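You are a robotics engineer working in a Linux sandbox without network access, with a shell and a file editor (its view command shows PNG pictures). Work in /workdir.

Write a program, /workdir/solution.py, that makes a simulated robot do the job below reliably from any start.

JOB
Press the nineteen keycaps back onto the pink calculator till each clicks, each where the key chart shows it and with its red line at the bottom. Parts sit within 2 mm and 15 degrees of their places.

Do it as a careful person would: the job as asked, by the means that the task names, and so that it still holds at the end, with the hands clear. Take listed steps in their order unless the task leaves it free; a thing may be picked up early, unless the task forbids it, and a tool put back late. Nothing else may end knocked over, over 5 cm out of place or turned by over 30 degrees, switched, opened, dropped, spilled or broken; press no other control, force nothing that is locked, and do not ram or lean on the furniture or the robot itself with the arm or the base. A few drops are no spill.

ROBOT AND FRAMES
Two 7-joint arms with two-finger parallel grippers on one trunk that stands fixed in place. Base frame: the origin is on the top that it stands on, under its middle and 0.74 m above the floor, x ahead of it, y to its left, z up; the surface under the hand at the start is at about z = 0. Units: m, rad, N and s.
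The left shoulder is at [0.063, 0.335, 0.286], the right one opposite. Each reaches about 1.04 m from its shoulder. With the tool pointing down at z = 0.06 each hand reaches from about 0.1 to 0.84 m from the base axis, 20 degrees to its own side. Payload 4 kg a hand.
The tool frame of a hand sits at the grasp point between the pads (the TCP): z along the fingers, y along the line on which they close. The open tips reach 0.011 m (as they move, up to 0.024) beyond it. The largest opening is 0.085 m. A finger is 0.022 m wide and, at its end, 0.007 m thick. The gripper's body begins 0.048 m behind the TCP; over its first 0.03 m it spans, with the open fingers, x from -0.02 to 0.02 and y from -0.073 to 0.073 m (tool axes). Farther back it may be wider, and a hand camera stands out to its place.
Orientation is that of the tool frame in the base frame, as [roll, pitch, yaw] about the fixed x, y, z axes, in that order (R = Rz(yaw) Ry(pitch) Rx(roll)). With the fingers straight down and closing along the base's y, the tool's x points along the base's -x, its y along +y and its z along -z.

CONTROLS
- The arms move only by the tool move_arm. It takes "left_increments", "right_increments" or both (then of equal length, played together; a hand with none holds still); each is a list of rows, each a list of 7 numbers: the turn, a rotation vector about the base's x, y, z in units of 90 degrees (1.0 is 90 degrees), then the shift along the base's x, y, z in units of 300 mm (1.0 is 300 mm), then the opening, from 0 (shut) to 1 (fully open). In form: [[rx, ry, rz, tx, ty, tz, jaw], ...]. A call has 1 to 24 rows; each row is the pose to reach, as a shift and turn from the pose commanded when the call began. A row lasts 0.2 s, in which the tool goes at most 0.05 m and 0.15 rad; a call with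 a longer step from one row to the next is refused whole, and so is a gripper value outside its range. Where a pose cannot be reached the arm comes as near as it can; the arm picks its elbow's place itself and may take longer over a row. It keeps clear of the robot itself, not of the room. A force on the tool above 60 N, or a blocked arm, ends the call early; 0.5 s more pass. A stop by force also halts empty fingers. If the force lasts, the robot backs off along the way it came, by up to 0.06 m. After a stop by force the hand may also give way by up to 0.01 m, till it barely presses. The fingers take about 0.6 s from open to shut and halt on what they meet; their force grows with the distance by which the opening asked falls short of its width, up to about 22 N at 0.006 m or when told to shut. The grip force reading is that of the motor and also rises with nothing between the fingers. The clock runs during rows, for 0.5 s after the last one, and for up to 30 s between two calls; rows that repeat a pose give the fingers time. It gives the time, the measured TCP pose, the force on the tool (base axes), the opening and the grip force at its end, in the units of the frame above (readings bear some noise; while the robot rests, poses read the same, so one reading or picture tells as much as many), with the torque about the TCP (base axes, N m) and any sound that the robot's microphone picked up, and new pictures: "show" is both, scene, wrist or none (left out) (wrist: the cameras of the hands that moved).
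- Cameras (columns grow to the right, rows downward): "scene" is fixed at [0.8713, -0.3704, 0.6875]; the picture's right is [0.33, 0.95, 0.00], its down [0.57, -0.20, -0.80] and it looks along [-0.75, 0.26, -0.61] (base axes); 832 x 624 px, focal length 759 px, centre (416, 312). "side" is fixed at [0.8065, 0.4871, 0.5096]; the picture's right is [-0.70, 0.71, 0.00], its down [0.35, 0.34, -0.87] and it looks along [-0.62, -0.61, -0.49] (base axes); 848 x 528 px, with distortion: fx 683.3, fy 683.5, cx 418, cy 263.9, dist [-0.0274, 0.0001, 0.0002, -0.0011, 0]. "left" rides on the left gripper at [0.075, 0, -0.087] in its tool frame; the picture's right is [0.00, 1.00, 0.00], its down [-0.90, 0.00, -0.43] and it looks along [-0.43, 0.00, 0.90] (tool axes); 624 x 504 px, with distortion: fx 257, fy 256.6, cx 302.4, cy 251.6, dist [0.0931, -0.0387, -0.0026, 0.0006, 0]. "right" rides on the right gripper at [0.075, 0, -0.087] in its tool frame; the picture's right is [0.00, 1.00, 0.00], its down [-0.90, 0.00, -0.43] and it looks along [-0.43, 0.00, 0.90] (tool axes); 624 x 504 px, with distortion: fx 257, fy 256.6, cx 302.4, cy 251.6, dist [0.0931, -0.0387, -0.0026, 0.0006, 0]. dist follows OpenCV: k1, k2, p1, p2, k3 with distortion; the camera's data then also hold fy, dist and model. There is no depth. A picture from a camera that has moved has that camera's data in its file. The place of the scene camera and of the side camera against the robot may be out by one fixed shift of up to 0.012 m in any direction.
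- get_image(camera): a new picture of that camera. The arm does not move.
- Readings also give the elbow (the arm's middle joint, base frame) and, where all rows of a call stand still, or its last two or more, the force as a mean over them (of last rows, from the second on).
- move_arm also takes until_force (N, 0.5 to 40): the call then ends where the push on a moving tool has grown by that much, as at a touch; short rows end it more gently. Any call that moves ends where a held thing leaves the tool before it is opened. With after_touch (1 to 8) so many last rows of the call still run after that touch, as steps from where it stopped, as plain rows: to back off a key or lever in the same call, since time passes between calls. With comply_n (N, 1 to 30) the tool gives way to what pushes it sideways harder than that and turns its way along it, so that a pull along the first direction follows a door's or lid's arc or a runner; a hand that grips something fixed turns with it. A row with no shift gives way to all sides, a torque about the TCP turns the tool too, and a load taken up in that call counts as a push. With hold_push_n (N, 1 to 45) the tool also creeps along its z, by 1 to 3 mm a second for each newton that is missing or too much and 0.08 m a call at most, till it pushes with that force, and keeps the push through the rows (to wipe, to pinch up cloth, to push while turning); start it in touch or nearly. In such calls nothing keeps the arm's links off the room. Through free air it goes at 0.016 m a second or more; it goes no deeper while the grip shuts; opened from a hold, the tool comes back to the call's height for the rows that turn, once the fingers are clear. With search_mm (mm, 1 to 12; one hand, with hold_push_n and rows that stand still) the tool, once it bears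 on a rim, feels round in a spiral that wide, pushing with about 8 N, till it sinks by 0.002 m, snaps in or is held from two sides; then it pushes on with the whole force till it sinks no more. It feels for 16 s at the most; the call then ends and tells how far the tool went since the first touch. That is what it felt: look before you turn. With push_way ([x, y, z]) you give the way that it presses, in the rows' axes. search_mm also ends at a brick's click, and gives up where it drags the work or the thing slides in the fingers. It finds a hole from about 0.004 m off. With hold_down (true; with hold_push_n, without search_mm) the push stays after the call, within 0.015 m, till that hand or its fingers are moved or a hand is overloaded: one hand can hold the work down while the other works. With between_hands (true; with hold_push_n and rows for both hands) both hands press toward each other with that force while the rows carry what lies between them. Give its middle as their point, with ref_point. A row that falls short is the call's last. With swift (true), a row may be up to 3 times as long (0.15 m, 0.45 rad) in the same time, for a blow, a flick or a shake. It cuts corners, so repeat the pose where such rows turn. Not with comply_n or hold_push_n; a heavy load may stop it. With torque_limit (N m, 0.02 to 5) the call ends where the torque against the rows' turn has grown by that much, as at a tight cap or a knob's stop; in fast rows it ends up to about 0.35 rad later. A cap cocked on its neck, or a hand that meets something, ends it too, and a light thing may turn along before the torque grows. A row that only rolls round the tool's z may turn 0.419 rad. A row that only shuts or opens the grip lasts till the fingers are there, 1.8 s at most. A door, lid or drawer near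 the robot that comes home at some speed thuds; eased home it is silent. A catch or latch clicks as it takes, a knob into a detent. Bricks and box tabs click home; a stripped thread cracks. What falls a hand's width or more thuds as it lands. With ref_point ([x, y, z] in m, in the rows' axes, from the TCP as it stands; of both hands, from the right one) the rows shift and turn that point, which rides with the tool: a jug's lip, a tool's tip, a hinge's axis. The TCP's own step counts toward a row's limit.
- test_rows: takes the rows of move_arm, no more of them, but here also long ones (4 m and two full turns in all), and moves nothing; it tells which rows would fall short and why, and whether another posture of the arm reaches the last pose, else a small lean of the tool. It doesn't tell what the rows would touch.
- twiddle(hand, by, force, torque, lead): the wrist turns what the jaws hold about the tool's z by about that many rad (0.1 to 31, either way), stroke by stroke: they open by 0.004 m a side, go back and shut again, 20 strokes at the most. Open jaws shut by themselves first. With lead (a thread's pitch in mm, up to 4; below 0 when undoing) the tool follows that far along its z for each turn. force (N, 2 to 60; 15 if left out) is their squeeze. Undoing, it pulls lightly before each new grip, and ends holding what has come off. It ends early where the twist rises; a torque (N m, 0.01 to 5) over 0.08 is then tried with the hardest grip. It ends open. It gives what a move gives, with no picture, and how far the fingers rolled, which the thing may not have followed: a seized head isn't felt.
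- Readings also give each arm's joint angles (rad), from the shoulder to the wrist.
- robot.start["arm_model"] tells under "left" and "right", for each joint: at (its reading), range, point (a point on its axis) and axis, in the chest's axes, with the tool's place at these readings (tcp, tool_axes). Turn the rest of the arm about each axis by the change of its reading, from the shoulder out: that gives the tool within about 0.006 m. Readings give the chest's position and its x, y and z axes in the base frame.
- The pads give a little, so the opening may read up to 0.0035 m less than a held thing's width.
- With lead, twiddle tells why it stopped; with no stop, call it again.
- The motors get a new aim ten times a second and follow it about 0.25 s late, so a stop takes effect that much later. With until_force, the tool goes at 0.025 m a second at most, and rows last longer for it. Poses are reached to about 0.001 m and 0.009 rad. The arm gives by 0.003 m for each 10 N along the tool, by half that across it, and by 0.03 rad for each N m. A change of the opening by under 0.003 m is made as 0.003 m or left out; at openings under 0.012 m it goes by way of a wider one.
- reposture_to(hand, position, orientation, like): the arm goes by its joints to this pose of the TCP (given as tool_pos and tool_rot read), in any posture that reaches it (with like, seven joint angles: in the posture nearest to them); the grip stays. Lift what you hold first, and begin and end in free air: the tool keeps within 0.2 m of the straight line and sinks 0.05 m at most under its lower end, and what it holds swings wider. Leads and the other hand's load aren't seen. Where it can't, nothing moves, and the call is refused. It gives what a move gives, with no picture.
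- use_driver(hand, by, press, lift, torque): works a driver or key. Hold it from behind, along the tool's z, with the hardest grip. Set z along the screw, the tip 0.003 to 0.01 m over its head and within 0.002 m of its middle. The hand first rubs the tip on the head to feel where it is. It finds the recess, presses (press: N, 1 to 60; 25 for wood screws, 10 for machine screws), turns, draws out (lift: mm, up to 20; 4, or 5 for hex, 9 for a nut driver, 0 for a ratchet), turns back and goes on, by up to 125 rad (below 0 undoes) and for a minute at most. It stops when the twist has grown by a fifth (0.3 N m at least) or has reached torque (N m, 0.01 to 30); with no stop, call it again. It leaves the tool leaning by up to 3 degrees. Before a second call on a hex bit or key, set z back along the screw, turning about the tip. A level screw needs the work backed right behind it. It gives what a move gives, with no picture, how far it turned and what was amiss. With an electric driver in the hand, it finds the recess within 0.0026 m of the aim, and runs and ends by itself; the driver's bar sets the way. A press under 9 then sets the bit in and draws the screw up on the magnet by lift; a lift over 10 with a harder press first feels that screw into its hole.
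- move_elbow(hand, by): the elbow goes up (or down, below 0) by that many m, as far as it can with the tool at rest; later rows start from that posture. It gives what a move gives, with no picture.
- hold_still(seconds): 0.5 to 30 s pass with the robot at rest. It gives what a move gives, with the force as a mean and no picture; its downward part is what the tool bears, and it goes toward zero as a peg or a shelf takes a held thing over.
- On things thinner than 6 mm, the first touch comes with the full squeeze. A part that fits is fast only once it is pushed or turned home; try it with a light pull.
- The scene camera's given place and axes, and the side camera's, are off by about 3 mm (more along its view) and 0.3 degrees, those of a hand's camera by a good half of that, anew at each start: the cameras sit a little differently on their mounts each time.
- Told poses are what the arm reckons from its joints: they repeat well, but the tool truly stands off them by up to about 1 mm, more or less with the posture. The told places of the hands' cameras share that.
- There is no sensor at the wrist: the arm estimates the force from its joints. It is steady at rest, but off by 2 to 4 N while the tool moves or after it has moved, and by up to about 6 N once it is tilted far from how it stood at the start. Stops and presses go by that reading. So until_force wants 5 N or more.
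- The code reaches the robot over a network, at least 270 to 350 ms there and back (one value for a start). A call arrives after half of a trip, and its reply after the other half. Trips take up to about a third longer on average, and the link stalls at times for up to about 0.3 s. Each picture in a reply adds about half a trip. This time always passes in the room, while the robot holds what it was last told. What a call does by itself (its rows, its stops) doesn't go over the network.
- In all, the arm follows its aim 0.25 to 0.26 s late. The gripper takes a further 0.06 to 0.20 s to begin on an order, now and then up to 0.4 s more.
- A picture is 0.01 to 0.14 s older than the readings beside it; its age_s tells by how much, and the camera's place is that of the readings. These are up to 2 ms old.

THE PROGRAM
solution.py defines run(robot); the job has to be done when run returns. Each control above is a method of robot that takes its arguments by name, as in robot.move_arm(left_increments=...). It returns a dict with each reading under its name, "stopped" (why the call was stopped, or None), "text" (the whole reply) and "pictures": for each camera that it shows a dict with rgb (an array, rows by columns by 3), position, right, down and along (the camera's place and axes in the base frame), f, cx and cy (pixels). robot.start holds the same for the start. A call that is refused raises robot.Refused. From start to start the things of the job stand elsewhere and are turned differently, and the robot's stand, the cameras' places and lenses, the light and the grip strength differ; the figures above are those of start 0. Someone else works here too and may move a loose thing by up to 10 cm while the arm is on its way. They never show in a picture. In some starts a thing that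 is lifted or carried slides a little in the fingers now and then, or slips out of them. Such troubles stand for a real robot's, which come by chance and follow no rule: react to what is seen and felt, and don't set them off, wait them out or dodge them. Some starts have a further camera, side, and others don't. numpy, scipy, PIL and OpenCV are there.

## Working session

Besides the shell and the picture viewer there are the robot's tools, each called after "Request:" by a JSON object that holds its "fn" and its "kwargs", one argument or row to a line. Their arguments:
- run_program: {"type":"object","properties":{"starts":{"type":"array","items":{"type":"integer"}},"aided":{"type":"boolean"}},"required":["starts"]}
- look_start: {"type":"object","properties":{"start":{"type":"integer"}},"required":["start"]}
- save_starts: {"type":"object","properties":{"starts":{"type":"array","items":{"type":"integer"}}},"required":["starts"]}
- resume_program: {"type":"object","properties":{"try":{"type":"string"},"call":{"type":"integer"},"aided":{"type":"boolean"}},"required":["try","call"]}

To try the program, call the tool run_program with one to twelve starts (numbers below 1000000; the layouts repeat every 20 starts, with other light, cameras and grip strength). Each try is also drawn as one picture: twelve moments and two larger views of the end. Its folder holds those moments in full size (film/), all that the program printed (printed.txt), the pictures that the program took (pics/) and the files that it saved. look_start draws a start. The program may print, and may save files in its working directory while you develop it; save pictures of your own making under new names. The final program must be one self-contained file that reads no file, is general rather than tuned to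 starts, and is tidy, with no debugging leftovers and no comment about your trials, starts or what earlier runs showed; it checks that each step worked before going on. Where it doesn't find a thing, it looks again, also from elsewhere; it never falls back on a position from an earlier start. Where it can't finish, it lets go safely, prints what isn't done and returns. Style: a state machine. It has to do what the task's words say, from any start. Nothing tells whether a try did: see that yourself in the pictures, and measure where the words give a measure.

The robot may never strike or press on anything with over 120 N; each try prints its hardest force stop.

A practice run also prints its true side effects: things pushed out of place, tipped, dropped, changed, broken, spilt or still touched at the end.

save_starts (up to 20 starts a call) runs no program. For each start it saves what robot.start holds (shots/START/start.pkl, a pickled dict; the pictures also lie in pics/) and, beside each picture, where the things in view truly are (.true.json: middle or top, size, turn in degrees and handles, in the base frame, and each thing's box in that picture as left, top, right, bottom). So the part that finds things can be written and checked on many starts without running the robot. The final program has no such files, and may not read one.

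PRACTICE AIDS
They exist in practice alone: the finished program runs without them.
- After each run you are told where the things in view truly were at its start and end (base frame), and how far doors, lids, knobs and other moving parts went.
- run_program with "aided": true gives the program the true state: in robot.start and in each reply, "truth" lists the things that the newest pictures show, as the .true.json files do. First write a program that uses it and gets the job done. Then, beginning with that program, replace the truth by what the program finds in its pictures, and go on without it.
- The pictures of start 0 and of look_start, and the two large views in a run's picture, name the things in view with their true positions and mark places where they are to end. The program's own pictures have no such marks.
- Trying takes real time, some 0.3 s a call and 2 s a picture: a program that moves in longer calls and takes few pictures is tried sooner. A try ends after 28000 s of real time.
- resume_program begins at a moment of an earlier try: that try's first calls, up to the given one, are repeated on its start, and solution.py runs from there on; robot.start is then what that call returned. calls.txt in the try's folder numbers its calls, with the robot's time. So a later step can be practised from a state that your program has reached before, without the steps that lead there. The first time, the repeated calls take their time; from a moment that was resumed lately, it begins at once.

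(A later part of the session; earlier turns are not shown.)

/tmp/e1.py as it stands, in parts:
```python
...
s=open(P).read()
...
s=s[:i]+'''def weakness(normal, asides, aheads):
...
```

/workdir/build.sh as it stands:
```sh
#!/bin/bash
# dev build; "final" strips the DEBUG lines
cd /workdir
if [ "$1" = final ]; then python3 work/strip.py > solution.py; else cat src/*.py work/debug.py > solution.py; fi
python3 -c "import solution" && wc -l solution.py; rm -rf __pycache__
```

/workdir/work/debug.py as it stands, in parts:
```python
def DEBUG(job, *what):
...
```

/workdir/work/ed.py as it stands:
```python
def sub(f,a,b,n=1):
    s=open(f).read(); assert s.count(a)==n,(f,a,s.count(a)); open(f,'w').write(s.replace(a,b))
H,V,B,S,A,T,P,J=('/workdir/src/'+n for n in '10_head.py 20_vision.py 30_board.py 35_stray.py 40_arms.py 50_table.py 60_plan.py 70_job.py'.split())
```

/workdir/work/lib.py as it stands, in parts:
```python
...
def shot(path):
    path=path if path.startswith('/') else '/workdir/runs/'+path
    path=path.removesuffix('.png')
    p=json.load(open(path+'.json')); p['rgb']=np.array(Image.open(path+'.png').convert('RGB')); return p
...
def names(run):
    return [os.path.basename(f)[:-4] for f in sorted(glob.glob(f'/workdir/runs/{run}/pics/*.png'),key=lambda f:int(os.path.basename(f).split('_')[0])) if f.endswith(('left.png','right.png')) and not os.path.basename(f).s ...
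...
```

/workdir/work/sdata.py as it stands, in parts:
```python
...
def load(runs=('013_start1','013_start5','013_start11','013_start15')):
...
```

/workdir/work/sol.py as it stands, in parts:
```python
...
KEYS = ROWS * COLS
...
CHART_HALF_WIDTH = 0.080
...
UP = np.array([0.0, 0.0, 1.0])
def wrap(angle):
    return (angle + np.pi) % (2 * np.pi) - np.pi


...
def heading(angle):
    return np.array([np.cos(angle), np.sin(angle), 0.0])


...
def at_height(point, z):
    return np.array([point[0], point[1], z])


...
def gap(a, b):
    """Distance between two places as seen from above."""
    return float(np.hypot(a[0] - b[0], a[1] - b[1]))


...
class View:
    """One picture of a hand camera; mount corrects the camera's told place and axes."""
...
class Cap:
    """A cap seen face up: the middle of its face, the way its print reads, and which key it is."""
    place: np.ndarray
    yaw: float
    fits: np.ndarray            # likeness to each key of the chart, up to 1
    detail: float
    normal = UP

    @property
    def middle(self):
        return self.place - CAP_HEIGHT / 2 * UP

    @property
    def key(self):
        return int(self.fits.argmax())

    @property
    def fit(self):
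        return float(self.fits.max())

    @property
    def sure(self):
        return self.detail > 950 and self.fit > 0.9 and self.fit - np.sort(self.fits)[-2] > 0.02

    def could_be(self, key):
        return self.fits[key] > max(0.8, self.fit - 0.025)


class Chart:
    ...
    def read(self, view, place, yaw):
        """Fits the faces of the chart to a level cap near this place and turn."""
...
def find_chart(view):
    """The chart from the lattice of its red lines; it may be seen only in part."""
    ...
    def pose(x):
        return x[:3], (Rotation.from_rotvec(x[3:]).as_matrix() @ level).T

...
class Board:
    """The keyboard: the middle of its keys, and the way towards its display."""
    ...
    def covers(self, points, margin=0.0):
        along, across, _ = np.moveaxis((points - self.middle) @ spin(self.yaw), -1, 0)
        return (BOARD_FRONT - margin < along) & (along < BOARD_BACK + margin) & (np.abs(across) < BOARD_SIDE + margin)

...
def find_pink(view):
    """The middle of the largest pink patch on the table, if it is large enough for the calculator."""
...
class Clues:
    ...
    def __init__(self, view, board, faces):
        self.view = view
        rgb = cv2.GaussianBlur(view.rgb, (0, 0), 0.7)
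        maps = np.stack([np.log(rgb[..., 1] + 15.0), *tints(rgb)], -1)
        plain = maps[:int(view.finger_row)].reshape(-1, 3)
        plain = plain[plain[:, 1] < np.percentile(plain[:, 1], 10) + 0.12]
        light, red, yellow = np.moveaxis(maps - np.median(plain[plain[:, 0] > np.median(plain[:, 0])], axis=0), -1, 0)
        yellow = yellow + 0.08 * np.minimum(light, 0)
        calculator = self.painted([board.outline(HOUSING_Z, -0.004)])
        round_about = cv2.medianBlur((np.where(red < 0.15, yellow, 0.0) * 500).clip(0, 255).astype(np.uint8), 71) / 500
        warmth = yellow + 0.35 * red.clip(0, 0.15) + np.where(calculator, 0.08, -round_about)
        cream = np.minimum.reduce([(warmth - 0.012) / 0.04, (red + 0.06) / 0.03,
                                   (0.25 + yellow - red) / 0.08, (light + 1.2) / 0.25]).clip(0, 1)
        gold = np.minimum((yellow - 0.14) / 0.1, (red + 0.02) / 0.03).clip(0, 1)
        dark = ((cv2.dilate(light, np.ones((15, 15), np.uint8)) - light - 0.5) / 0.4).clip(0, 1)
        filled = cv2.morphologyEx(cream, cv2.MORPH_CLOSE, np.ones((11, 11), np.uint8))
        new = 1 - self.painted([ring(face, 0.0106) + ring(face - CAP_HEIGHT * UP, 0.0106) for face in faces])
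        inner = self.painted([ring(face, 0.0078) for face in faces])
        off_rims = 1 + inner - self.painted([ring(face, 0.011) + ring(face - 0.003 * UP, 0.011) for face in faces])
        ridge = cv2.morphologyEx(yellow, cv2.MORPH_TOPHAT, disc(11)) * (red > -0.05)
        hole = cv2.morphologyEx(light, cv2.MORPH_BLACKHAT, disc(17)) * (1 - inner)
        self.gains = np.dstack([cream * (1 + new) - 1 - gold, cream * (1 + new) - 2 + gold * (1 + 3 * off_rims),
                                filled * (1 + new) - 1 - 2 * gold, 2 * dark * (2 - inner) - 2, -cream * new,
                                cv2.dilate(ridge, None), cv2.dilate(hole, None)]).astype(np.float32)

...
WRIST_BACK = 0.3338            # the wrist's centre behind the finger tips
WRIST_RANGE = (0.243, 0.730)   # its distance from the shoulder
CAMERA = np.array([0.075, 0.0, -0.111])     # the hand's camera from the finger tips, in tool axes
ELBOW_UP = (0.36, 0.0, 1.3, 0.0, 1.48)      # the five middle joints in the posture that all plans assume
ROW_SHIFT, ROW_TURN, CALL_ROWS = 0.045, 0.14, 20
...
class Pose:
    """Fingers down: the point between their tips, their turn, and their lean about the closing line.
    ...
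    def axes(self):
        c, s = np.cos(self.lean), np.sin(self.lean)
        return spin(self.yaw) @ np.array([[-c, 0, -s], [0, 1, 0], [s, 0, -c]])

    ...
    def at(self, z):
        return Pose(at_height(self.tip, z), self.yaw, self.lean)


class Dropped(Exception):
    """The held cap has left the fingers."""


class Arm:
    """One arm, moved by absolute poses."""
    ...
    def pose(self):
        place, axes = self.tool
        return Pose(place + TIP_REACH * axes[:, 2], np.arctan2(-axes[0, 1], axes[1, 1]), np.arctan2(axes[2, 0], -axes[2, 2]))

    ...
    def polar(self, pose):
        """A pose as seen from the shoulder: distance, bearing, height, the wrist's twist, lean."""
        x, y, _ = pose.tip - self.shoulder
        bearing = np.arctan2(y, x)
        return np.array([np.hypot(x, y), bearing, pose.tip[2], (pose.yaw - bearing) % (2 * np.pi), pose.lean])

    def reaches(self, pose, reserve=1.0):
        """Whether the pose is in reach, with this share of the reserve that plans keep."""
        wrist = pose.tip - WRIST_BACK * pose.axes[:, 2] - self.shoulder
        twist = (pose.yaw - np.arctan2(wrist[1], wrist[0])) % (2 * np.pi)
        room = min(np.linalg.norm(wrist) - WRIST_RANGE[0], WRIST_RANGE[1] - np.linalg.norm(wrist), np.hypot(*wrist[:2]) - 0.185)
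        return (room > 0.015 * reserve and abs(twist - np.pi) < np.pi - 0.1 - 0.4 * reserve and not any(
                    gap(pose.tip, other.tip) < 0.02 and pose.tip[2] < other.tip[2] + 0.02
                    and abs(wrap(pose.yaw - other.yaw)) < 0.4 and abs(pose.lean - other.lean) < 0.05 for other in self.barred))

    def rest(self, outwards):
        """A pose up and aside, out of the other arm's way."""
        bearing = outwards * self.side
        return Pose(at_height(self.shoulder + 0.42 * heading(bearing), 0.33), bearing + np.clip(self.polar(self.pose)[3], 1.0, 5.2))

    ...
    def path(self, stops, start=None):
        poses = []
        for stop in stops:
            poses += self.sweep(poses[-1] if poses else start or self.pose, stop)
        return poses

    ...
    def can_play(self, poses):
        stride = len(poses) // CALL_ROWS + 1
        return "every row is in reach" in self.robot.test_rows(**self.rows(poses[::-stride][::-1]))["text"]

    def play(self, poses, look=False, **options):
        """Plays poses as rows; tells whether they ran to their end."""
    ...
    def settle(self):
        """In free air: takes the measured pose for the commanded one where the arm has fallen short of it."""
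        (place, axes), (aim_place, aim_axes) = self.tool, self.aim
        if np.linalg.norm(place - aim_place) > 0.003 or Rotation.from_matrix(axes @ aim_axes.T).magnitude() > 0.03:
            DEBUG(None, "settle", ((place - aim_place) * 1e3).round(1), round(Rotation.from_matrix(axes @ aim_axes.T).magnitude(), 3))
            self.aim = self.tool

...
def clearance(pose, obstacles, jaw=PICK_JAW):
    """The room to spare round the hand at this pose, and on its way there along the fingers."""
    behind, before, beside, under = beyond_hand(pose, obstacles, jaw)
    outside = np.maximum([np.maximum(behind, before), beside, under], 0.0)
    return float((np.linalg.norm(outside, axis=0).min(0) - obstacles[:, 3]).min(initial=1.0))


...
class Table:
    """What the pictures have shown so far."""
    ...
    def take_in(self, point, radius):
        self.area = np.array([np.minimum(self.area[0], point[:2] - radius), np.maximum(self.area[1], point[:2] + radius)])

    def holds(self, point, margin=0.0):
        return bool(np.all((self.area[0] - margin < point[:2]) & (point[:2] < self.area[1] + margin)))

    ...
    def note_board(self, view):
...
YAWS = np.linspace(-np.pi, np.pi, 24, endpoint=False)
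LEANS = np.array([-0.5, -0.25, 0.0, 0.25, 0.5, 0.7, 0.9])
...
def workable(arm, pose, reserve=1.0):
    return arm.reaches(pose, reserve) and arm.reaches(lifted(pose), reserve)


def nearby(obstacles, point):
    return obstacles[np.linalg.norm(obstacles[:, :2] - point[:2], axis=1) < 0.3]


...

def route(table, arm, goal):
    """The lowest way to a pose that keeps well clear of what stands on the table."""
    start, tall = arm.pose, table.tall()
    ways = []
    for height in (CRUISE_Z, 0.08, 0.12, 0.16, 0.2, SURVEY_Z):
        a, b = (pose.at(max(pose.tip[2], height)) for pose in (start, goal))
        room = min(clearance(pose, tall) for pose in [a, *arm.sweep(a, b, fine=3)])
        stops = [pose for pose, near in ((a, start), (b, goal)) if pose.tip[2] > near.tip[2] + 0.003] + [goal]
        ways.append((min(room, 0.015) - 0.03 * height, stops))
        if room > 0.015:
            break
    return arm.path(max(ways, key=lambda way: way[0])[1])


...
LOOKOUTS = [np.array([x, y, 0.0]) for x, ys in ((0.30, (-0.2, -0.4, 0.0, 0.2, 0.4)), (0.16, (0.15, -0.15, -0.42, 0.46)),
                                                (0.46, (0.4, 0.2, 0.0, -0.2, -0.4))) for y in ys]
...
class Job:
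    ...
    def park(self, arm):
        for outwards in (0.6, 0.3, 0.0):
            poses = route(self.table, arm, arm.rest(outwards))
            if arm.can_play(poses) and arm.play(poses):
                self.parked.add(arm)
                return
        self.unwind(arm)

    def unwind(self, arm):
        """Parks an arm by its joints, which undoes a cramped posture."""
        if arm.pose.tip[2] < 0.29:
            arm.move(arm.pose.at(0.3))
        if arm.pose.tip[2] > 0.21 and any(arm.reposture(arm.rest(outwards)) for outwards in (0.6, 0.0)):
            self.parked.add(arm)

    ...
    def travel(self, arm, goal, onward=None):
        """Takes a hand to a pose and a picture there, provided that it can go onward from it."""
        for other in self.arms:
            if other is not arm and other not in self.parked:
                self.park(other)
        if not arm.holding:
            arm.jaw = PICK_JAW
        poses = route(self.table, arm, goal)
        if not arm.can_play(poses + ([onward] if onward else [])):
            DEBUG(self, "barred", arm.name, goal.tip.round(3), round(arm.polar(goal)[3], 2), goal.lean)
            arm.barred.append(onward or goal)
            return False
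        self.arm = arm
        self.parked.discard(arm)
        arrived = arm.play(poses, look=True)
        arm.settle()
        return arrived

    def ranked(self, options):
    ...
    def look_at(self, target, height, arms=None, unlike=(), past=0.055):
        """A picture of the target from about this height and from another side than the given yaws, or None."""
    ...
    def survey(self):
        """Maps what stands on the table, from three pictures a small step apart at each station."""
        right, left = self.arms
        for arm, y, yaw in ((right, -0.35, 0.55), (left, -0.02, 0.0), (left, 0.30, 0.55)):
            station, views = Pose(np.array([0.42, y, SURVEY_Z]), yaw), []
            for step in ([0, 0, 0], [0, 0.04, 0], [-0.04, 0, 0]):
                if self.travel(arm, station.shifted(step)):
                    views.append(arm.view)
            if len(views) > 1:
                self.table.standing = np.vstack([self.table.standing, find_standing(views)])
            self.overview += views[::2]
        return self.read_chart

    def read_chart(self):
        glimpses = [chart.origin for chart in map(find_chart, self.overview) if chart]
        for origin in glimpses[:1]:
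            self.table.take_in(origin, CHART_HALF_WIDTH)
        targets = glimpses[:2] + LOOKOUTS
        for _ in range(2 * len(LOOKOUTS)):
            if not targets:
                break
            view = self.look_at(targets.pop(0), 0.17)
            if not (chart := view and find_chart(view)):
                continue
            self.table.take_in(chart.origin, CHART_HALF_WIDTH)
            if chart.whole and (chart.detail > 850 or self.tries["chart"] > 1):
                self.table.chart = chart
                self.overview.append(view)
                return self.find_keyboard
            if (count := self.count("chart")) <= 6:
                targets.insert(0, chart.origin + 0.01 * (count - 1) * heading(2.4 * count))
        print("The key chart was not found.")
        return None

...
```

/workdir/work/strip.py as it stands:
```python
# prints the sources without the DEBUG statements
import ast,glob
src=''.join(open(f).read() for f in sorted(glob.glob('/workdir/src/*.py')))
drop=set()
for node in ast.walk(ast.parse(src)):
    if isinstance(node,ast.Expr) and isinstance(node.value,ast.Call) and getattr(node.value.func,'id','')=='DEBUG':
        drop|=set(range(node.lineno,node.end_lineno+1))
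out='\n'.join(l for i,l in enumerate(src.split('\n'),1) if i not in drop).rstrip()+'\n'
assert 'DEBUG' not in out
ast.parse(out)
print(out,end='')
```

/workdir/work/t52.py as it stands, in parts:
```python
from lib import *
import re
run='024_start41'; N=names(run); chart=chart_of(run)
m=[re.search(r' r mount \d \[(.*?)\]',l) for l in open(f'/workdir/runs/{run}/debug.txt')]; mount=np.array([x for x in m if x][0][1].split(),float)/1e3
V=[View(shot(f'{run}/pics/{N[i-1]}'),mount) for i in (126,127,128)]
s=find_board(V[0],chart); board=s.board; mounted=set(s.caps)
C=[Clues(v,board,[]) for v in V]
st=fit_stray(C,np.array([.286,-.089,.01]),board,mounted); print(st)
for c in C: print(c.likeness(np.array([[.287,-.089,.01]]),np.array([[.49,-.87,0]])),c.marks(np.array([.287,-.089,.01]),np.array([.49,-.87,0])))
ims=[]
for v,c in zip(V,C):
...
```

View /workdir/work/a.png

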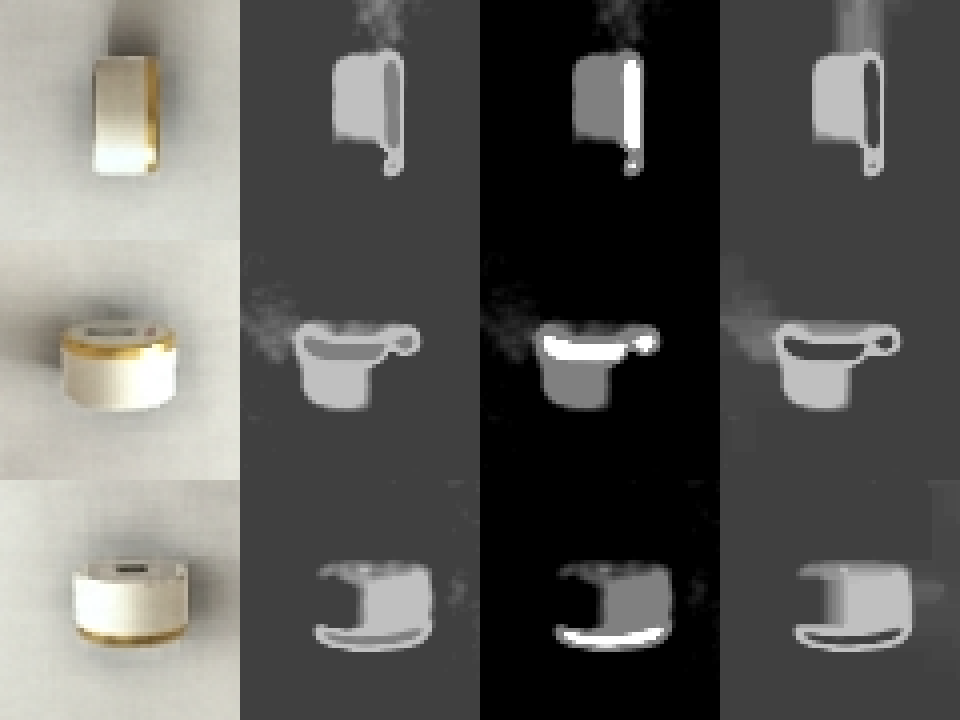

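```bash
cd /workdir/work; (time python3 t26.py 3) 2>&1 | cut -c1-900 | grep -v "^$\|user\|sys"; cat > e61.py <<'E'
from ed import *
sub(S,'''        gold = np.minimum((yellow''','''        glare = np.minimum((light - light.max() + 0.07) / 0.03,
                           (cv2.morphologyEx(light, cv2.MORPH_TOPHAT, np.ones((35, 35), np.uint8)) - 0.03) / 0.04)
        cream = np.maximum(cream, glare.clip(0, 1))
        gold = np.minimum((yellow''')
E
PYTHONPATH=. python3 e61.py; python3 t52.py | head -4;  python3 t26.py 3 | cut -c1-900
```

```text
true 82 like pct [0.5   0.631 0.905] err [ 1.4   2.88 10.7 ] tilt [ 3.  9. 87.] t 3.1
bad [(5, 0.93, 10.0, 50, 40), (8, 0.97, 3.1, 16, 151), (20, 0.63, 7.0, -2, 147), (24, 1.12, 4.7, -7, 90), (31, 0.97, 8.3, 7, 26), (31, 0.83, 10.7, 87, 0)]
false [(0, 0.68, 1.2, 193, 80, 36), (2, 0.94, 2.5, 270, 59, 31), (2, 0.8, 1.7, 198, 81, 36), (3, 1.26, 3.2, 200, 88, 37), (3, 0.89, 3.3, 270, 58, 31), (3, 0.82, 2.8, 231, 175, 10), (3, 0.75, 2.1, 136, 78, 25), (4, 1.01, 2.0, 194, 75, 36), (4, 0.99, 3.7, 272, 59, 29), (4, 0.86, 3.0, 198, 99, 9), (4, 0.73, 2.8, 231, 174, 10), (5, 1.13, 3.0, 191, 102, 9), (5, 0.98, 2.7, 196, 69, 35), (5, 0.93, 2.8, 272, 67, 25), (6, 1.03, 2.2, 194, 75, 36), (6, 0.93, 4.2, 271, 58, 31), (6, 0.73, 2.7, 193, 99, 7), (7, 1.13, 3.4, 174, 87, 36), (7, 1.09, 3.2, 196, 88, 37), (7, 0.9, 3.3, 270, 58, 31), (7, 0.69, 2.0, 312, 382, 10), (8, 1.01, 4.1, 272, 60, 26), (8, 0.87, 1.6, 196, 78, 37), (9, 0.92, 2.2, 271, -90, 36), (10, 0.89, 3.9, 232, -120, 40), (10, 0.74, 1.9, 270, -76, 36), (11, 0.93, 2.2, 225, -153, 24), (12, 0.66, 1.3, 266, -81, 37), (13, 1.04, 1.8, 258, -104, 24), (13, 0.98, 2.4, 225, -154, 25), (14, 1.
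miss [(2, 27, 40), (3, 27, 40), (7, 27, 40), (17, 26, 37), (19, 26, 37), (25, 26, 37), (28, 26, 90), (29, 26, 90), (30, 26, 90), (32, 26, 90), (34, 26, 90)]
real	1m50.646s
Stray(middle=array([ 0.28850098, -0.08828392,  0.01014947]), normal=array([ 0.49403924, -0.86899239,  0.02788281]), likeness=0.7414769523366288, marks=np.float64(2.451686584362608))
[0.6809442] [np.float64(2.495669843887328), np.float64(0.0017608561644750216)]
[0.58016763] [np.float64(2.6760806327016886), np.float64(0.0)]
[0.40848886] [np.float64(1.9883590549396992), np.float64(0.7368943444510928)]
true 82 like pct [0.49  0.664 0.9  ] err [ 1.4   2.79 10.7 ] tilt [ 3.  9. 87.] t 3.1
bad [(5, 0.93, 10.0, 50, 40), (20, 0.63, 7.0, -2, 147), (24, 1.12, 4.7, -7, 90), (31, 0.97, 8.3, 7, 26), (31, 0.83, 10.7, 87, 0)]
false [(0, 0.68, 1.2, 193, 80, 36), (2, 0.94, 2.5, 270, 59, 31), (2, 0.8, 1.7, 198, 81, 36), (3, 1.26, 3.2, 200, 88, 37), (3, 0.89, 3.3, 270, 58, 31), (3, 0.84, 2.9, 230, 175, 10), (3, 0.74, 2.1, 138, 79, 27), (4, 1.01, 2.0, 194, 75, 36), (4, 0.99, 3.7, 272, 59, 29), (4, 0.86, 3.0, 198, 99, 9), (4, 0.73, 2.8, 231, 174, 10), (5, 1.13, 3.0, 191, 102, 9), (5, 0.98, 2.7, 196, 69, 35), (5, 0.93, 2.8, 272, 67, 25), (6, 1.03, 2.2, 194, 75, 36), (6, 0.93, 4.2, 271, 58, 31), (6, 0.73, 2.7, 193, 99, 7), (7, 1.13, 3.4, 174, 87, 36), (7, 1.09, 3.2, 196, 88, 37), (7, 0.9, 3.3, 270, 58, 31), (7, 0.69, 2.0, 312, 382, 10), (8, 1.01, 4.1, 272, 60, 26), (8, 0.87, 1.6, 196, 78, 37), (9, 0.92, 2.2, 271, -90, 36), (10, 0.89, 3.9, 232, -120, 40), (10, 0.74, 1.9, 270, -76, 36), (11, 0.93, 2.2, 225, -153, 24), (12, 0.66, 1.3, 266, -81, 37), (13, 1.04, 1.8, 258, -104, 24), (13, 0.98, 2.4, 225, -154, 25), (14, 1.
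miss [(2, 27, 40), (3, 27, 40), (7, 27, 40), (17, 26, 37), (19, 26, 37), (25, 26, 37), (28, 26, 90), (29, 26, 90), (30, 26, 90), (32, 26, 90), (34, 26, 90)]
```

```bash
cd /workdir/work; python3 - <<'E'
from lib import *
O=pickle.load(open('out.pkl','rb'))
print([(n,round(s.likeness,2),round(float(s.marks),1),(s.middle*1e3).round().astype(int).tolist()) for n,s in O if s.likeness<0.6])
E
cat > e62.py <<'E'
from ed import *
sub(A,'''WRIST_RANGE = (0.243, 0.730)   # its distance from the shoulder
''','''WRIST_RANGE = (0.243, 0.730)   # its distance from the shoulder
UPPER_ARM, FOREARM = 0.421, 0.314
''')
sub(A,'''    @property
    def view(self):
''','''    @property
    def flipped(self):
        """Whether the forearm has rolled over, as it may where the wrist passes near its straight position."""
        return abs(self.reply[f"{self.name}_joint angles"][4]) > 2.1

    @property
    def view(self):
''')
sub(A,'''        twist = (pose.yaw - np.arctan2(wrist[1], wrist[0])) % (2 * np.pi)
        room = min(np.linalg.norm(wrist) - WRIST_RANGE[0], WRIST_RANGE[1] - np.linalg.norm(wrist), np.hypot(*wrist[:2]) - 0.185)
        return (room > 0.015 * reserve and abs(twist - np.pi) < np.pi - 0.1 - 0.4 * reserve and not any(
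                    gap(pose.tip, other.tip) < 0.02 and pose.tip[2] < other.tip[2] + 0.02
                    and abs(wrap(pose.yaw - other.yaw)) < 0.4 and abs(pose.lean - other.lean) < 0.05 for other in self.barred))
''','''        distance, bearing = np.linalg.norm(wrist), np.arctan2(wrist[1], wrist[0])
        if min(distance - WRIST_RANGE[0], WRIST_RANGE[1] - distance, np.hypot(*wrist[:2]) - 0.185) <= 0.015 * reserve:
            return False
        twist = (pose.yaw - bearing) % (2 * np.pi)
        slope = (np.arccos((distance ** 2 + FOREARM ** 2 - UPPER_ARM ** 2) / (2 * distance * FOREARM))
                 - np.arcsin(wrist[2] / distance))
        bend = -pose.axes[:, 2] @ (np.sin(slope) * heading(bearing) + np.cos(slope) * UP)
        return (abs(twist - np.pi) < np.pi - 0.1 - 0.4 * reserve and bend > 0.05 + 0.3 * abs(pose.lean)
                and not any(pose.close_to(other) for other in self.barred))
''')
sub(A,'''        return Pose(at_height(self.tip, z), self.yaw, self.lean)
''','''        return Pose(at_height(self.tip, z), self.yaw, self.lean)

    def close_to(self, other):
        """Whether this pose is much like the other, or lies under it."""
        return (gap(self.tip, other.tip) < 0.02 and self.tip[2] < other.tip[2] + 0.02
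                and abs(wrap(self.yaw - other.yaw)) < 0.4 and abs(self.lean - other.lean) < 0.05)
''')
sub(P,'''def route(table, arm, goal):
    """The lowest way to a pose that keeps well clear of what stands on the table."""
''','''def routes(table, arm, goal):
    """Ways to a pose, first the lowest that keeps well clear of what stands on the table."""
''')
sub(P,'''        ways.append((min(room, 0.015) - 0.03 * height, stops))
        if room > 0.015:
            break
    return arm.path(max(ways, key=lambda way: way[0])[1])
''','''        ways.append((0.03 * height - min(room, 0.015), room, stops))
        if room > 0.015:
            break
    ways.sort(key=lambda way: way[0])
    return [arm.path(stops) for rank, (_, room, stops) in enumerate(ways) if rank == 0 or room > 0.002]
''')
sub(J,'''        for outwards in (0.6, 0.3, 0.0):
            poses = route(self.table, arm, arm.rest(outwards))
            if arm.can_play(poses) and arm.play(poses):
                self.parked.add(arm)
                return
        self.unwind(arm)
''','''        for outwards in (0.6, 0.3, 0.0):
            poses = next(filter(arm.can_play, routes(self.table, arm, arm.rest(outwards))), None)
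            if poses and arm.play(poses):
                self.parked.add(arm)
                break
        if arm.flipped or arm not in self.parked:
            self.unwind(arm)
''')
sub(J,'''        poses = route(self.table, arm, goal)
        if not arm.can_play(poses + ([onward] if onward else [])):
            DEBUG(self, "barred", arm.name, goal.tip.round(3), round(arm.polar(goal)[3], 2), goal.lean)
            arm.barred.append(onward or goal)
            return False
        self.arm = arm
        self.parked.discard(arm)
        arrived = arm.play(poses, look=True)
        arm.settle()
        return arrived
''','''        start, sequel = arm.pose, [onward] if onward else []
        if poses := next((way for way in routes(self.table, arm, goal) if arm.can_play(way + sequel)), None):
            self.arm = arm
            self.parked.discard(arm)
            arrived = arm.play(poses, look=True)
            arm.settle()
            if not (arrived and arm.flipped):
                return arrived
            DEBUG(self, "flipped", np.round(arm.reply[f"{arm.name}_joint angles"], 2))
            arm.play(poses[-2::-1] + [start])
            if arm.flipped:
                self.park(arm)
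        DEBUG(self, "barred", arm.name, goal.tip.round(3), round(arm.polar(goal)[3], 2), goal.lean)
        arm.barred.append(onward or goal)
        return False
''')
sub(J,'''        for origin in glimpses[:1]:
            self.table.take_in(origin, CHART_HALF_WIDTH)
''','')
sub(J,'''            self.table.take_in(chart.origin, CHART_HALF_WIDTH)
''','')
sub(J,'''            self.overview += views[::2]
        return self.read_chart
''','''            self.overview += views[::2]
        self.hints = [hint for hint in map(find_pink, self.overview) if hint is not None]
        if self.hints:
            self.table.centre_on(np.median(self.hints, axis=0))
        return self.read_chart
''')
E
grep -n "take_in\|SURVEYED\|holds\|route(" ../src/*.py | cut -c1-140
```

```text
[(4, 0.49, 2.2, [124, 69, 11]), (12, 0.58, 1.1, [332, 27, 11]), (20, 0.56, 3.7, [299, -96, 11]), (21, 0.34, 3.0, [303, -92, 12]), (23, 0.53, 2.1, [303, -89, 12]), (25, 0.59, 2.3, [252, 192, 6]), (25, 0.44, 2.6, [221, -38, 9]), (26, 0.48, 1.3, [246, 10, 36]), (28, 0.58, 1.8, [352, 184, 7])]
../src/50_table.py:7:SURVEYED_AREA = ((0.0, -0.40), (0.60, 0.52))
../src/50_table.py:87:        self.area = np.array(SURVEYED_AREA)     # the corners of the area over which the hands may look round
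../src/50_table.py:89:    def take_in(self, point, radius):
../src/50_table.py:92:    def holds(self, point, margin=0.0):
../src/60_plan.py:94:        holds, slopes = np.array(ring(np.zeros(3), CAP_RADIUS, 24))[:, :2], 0.0
../src/60_plan.py:98:        holds = np.c_[CAP_HEIGHT * heights, CAP_RADIUS * np.sin(slopes)] @ [[x, z], [-z, x]]
../src/60_plan.py:99:    purchase = np.minimum(PAD_HALF_WIDTH - np.abs(holds[:, 0] - asides[:, None]), aheads[:, None] - holds[:, 1])
../src/60_plan.py:195:            if (table.holds(pose.tip, 0.03) and table.holds(pose.tip + pose.axes @ CAMERA, 0.03) and arm.reaches(pose)
../src/60_plan.py:200:def route(table, arm, goal):
../src/70_job.py:48:            poses = route(self.table, arm, arm.rest(outwards))
../src/70_job.py:71:        poses = route(self.table, arm, goal)
../src/70_job.py:132:            self.table.take_in(origin, CHART_HALF_WIDTH)
../src/70_job.py:140:            self.table.take_in(chart.origin, CHART_HALF_WIDTH)
../src/70_job.py:412:            if self.table.holds(stray.middle) and all(gap(stray.middle, place) > 0.025 for place in known):
```

```bash
cd /workdir/work; python3 - <<'E'
s=open('e62.py').read()
i=s.index("sub(J,'''            self.overview += views[::2]")
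s=s[:i]+'''sub(J,"""            self.overview += views[::2]
        return self.read_chart
""","""            self.overview += views[::2]
        self.hints = [hint for hint in map(find_pink, self.overview) if hint is not None and self.table.holds(hint)]
        if self.hints:
            self.table.take_in(np.median(self.hints, axis=0))
        return self.read_chart
""")
sub(J,"""        self.parked, self.calibrated = set(), set()
""","""        self.hints = []                 # pink patches that may be the calculator
        self.parked, self.calibrated = set(), set()
""")
sub(J,"""        hints = [hint for hint in map(find_pink, self.overview) if hint is not None] if first else []
        rounds = ([] if first else [self.table.board.middle]) + LOOKOUTS
        sighting = None
        while not sighting and (hints or rounds):
            if hints:
                view = self.look_at(hints.pop(0), 0.1)
                sighting = view and self.table.note_board(view)
            elif (view := self.look_at(rounds.pop(0), 0.2)) and (hint := find_pink(view)) is not None:
                hints = [hint, hint + [-0.03, 0.0, 0.0]]
""","""        rounds = ([] if first else [self.table.board.middle]) + LOOKOUTS
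        sighting = None
        while not sighting and (self.hints or rounds):
            if self.hints:
                view = self.look_at(self.hints.pop(0), 0.1)
                sighting = view and self.table.note_board(view)
            elif (view := self.look_at(rounds.pop(0), 0.2)) and (hint := find_pink(view)) is not None:
                self.hints = [hint, hint + [-0.03, 0.0, 0.0]]
        self.hints = []
""")
sub(T,"""    def take_in(self, point, radius):
        self.area = np.array([np.minimum(self.area[0], point[:2] - radius), np.maximum(self.area[1], point[:2] + radius)])
""","""    def take_in(self, calculator):
        \\"\\"\\"Widens the area to as far beside the calculator as its caps and its chart may lie.\\"\\"\\"
        self.area[:, 1] = min(self.area[0, 1], calculator[1] - SPREAD), max(self.area[1, 1], calculator[1] + SPREAD)
""")
sub(T,"""SURVEYED_AREA = ((0.0, -0.40), (0.60, 0.52))
""","""SURVEYED_AREA, SPREAD = ((0.0, -0.40), (0.60, 0.52)), 0.43
""")
'''
open('e62.py','w').write(s)
E
PYTHONPATH=. python3 e62.py; cat > t53.py <<'E'
from lib import *
for run in sorted(glob.glob('/workdir/runs/01[67]_*')+glob.glob('/workdir/runs/024_*')):
    run=os.path.basename(run); N=names(run)[:9]
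    V=[View(shot(f'{run}/pics/{N[i]}')) for i in (0,2,3,5,6,8)]
    c=[find_chart(v) for v in V]
    print(run,[None if h is None else (h[:2]*100).round().astype(int).tolist() for h in map(find_pink,V)],[(x.origin[:2]*100).round().tolist() for x in c if x][:1])
E
python3 t53.py
```

```text
016_start22 [[24, -1], [22, -1], None, [24, 3], None, None] [[24.0, -33.0]]
016_start23 [[26, 0], [24, 0], [28, 3], [25, 3], None, None] [[20.0, -32.0]]
016_start25 [[27, -14], [27, -14], [29, -13], [27, -13], None, None] []
016_start27 [[25, -1], [23, -1], None, [24, 2], None, None] [[22.0, -34.0]]
016_start29 [[25, -1], [23, -1], [27, 2], [25, 2], None, None] [[19.0, -34.0]]
016_start30 [[25, 0], [24, 0], [27, 3], [25, 4], None, None] [[18.0, -33.0]]
016_start32 [[29, -3], [28, -3], [29, -3], [28, -3], None, None] [[23.0, -36.0]]
016_start33 [[28, 0], [27, 1], [29, 4], [27, 4], None, None] [[29.0, -34.0]]
017_start23 [[26, 0], [24, 0], [27, 3], [26, 3], None, None] [[20.0, -32.0]]
017_start34 [[26, 0], [24, 0], [27, 2], [25, 2], None, None] [[23.0, -34.0]]
017_start35 [[28, -3], [28, -2], [29, -2], [27, -2], None, None] [[21.0, -39.0]]
017_start36 [[27, -2], [26, -2], [29, 0], [27, -1], None, None] [[21.0, -38.0]]
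017_start37 [[26, 0], [23, 0], [27, 2], [25, 3], None, None] [[22.0, -33.0]]
017_start38 [[28, -1], [27, -1], [29, 2], [27, 2], None, None] [[27.0, -34.0]]
017_start39 [[25, -1], [23, -1], [26, 2], [24, 3], None, None] [[21.0, -32.0]]
017_start40 [[26, -4], [26, -3], [28, -2], [26, -2], None, None] [[27.0, -38.0]]
024_start23 [[25, -1], [24, 0], [27, 3], [25, 3], None, None] [[20.0, -32.0]]
024_start34 [[25, 0], [24, 0], [27, 3], [25, 2], None, None] [[23.0, -34.0]]
024_start41 [[26, -1], [24, -1], [27, 3], [25, 4], None, None] [[21.0, -32.0]]
024_start42 [[23, -2], [22, -1], None, [24, 2], None, None] [[24.0, -33.0]]
024_start43 [[26, 0], [25, 0], [27, 3], [25, 3], None, None] [[20.0, -32.0]]
024_start44 [[25, 0], [23, 0], [26, 1], [24, 3], None, None] [[22.0, -33.0]]
024_start45 [[27, -13], [27, -13], [29, -13], [26, -13], None, None] []
024_start46 [[28, -3], [28, -2], [29, -1], [27, -1], None, None] [[26.0, -39.0]]
```

```bash
cd /workdir/work; cat > t54.py <<'E'
from lib import *
import sol
st=pickle.load(open('/workdir/shots/2/start.pkl','rb'))
class R: start=st
arms=[Arm(R,n) for n in('right','left')]
T=Table(arms); T.board=Board(np.array([0.2,0.0,0]),0.0)
def cover():
    rows=[]
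    for x in np.arange(0.40,0.03,-0.025):
        s=''
        for y in np.arange(0.5,-0.5,-0.02):
            p=np.array([x,y,0.011])
            if T.board.covers(p,0.012): s+='#'; continue
            if clearance(Pose(p,0),T.robot[:0])>0 and np.linalg.norm(T.robot[:,:3]-p,axis=1).min()<0.03: s+='o'; continue
            cap=Cap(p,0.,np.ones(20),1000)
            up=any(workable(a,q) and clearance(q,nearby(T.robot,p))>0 for a in arms for q in (Pose(p-0.0075*UP,w) for w in YAWS))
            s+='.' if up else 'L' if any(workable(a,q) and clearance(q,nearby(T.robot,p))>0 for a in arms for l in LEANS for q in (Pose(p-0.003*UP,w,l) for w in YAWS)) else 'X'
        rows.append(f'{x:.3f} '+s)
    return rows
new=cover()
src=open('sol.py').read().replace('bend > 0.05 + 0.3 * abs(pose.lean)','True'); ns={}; 
import types; m=types.ModuleType('old'); sys.modules['old']=m; exec(src,m.__dict__); Arm.reaches=m.Arm.reaches
old=cover()
for a,b in zip(new,old): print(a,' ',b[6:])
E
python3 t54.py
```

```text
0.400 ..................................................   ..................................................
0.375 ..................................................   ..................................................
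0.350 ..................................................   ..................................................
0.325 ..................................................   ..................................................
0.300 ....LLLLL............#########............LLLLL...   ....LLLLL............#########............LLLLL...
0.275 ..LLLLLL.............#########.............LLLLLL.   ..LLLLLL.............#########.............LLLLLL.
0.250 LLLLLLLL.............#########.............LLLLLLL   LLLLLLLL.............#########.............LLLLLLL
0.225 LLLLLLLL.............#########.............LLLLLLL   LLLLLLLL.............#########.............LLLLLLL
0.200 LLLLLLL..............#########..............LLLLLL   LLLLLLL..............#########..............LLLLLL
0.175 LLLLLLL..............#########..............LLLLLL   LLLLLLL..............#########..............LLLLLL
0.150 LLLLLLLLLLLL.........#########.........LLLLLLLLLLL   LLLLLLLLLLLL.........#########.........LLLLLLLLLLL
0.125 LLLLLLXooooLL.........................LLLoooLLLLLL   LLLLLLXooooLL.........................LLLoooLLLLLL
0.100 LLLLXXooooooLL.......................LLooooooXXLLL   LLLLXXooooooLL.......................LLooooooXXLLL
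0.075 LLLLXoooXXooXLL.........LLL.........LLXooXXoooXLLL   LLLLXoooXXooLLL.........LLL.........LLLooXXoooXLLL
0.050 LLLLXXooXXooXLL.......LLLoLLL.......LLXooXXoooXLLL   LLLLXXooXXooLLL.......LLLoLLL.......LLLooXXoooXLLL
```

```bash
cd /workdir/work; cat > exp7.py <<'E'
class Exp(Resumed):
    def show(self,tag=''):
        a=self.arm; r=a.reply
        print(tag,(a.pose.tip*1e3).round(),f"tw{a.polar(a.pose)[3]:.2f} ln{a.pose.lean:.2f}",np.round(r['right_joint angles'],2),np.round(r['right_elbow'],2),'SHORT' if 'out of reach' in r['text'] else '')
    def get_ready(self):
        a=self.arm; T=self.table; self.show('start')
        tip=np.array([0.1008,0.2043,0.048]); b=np.arctan2(*(tip-a.shoulder)[[1,0]])
        goal=Pose(tip,b+2.91,0.7)
        print(a.reaches(goal),self.travel(a,goal)); self.show('after')
        self.hints=[np.array([0.22,0.02,0])]
        return self.find_keyboard
    def find_keyboard(self):
        nxt=Job.find_keyboard(self); self.table.mounted=set(range(KEYS))-{6}; return nxt
E
python3 mkres.py 024_start42 exp7.py
```

```text
(no output)
```

Request:
{"fn": "resume_program", "kwargs": {
  "try": "024_start42",
  "call": 463
}}

```text
start 42: the program ran to its end; ended at 817 s after 27 calls; force stops 0; side effects: none; picture: runs/027_start42/film.png
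truly, at the start (base frame, m): desk calculator middle [0.196, 0.021, 0.018], turned -92.0 degrees; keycap middle [0.163, -0.092, 0.006], turned -106.0 degrees; keycap middle [0.231, 0.128, 0.006], turned -121.0 degrees; keycap middle [0.176, 0.19, 0.006], turned -83.0 degrees; keycap middle [0.287, -0.088, 0.006], turned -89.0 degrees; keycap middle [0.157, 0.255, 0.006], turned -131.0 degrees; keycap middle [0.168, 0.147, 0.006], turned -90.0 degrees; keycap middle [0.157, 0.375, 0.006], turned -65.0 degrees; keycap middle [0.162, -0.154, 0.006], turned 89.0 degrees; keycap middle [0.287, 0.16, 0.006], turned -72.0 degrees; keycap middle [0.272, 0.209, 0.006], turned 3.0 degrees; keycap middle [0.213, 0.189, 0.006], turned -87.0 degrees; keycap middle [0.173, -0.208, 0.006], turned -58.0 degrees; keycap middle [0.314, 0.321, 0.006], turned -93.0 degrees; keycap middle [0.295, -0.219, 0.006], turned -113.0 degrees; keycap middle [0.228, -0.091, 0.006], turned -107.0 degrees
truly, at the end (base frame, m): desk calculator middle [0.198, 0.021, 0.018], turned -92.0 degrees; keycap middle [0.218, 0.047, 0.026], turned -92.0 degrees; keycap middle [0.217, 0.02, 0.026], turned -90.0 degrees; keycap middle [0.216, -0.007, 0.026], turned -92.0 degrees; keycap middle [0.215, -0.034, 0.026], turned -94.0 degrees; keycap middle [0.192, 0.075, 0.026], turned -91.0 degrees; keycap middle [0.191, 0.048, 0.026], turned -92.0 degrees; keycap middle [0.19, 0.021, 0.026], turned -92.0 degrees; keycap middle [0.189, -0.006, 0.026], turned -91.0 degrees; keycap middle [0.188, -0.033, 0.026], turned -92.0 degrees; keycap middle [0.165, 0.076, 0.026], turned -92.0 degrees; keycap middle [0.164, 0.049, 0.026], turned -93.0 degrees; keycap middle [0.163, 0.022, 0.026], turned -93.0 degrees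; keycap middle [0.162, -0.005, 0.026], turned -93.0 degrees; keycap middle [0.161, -0.032, 0.026], turned -91.0 degrees; keycap middle [0.138, 0.077, 0.026], turned -90.0 degrees
start [113. 217.  48.] tw1.63 ln-0.25 [ 1.05  0.91 -0.52  1.38  0.18  0.96 -1.53] [ 0.23 -0.05  0.54] 
False False
after [113. 218.  49.] tw1.62 ln-0.25 [ 1.07  0.91 -0.49  1.38  0.17  0.97 -1.53] [ 0.22 -0.04  0.55] 
All caps have clicked home and match the chart.
```

```bash
cd /workdir; ./build.sh
```

```text
1848 solution.py
```

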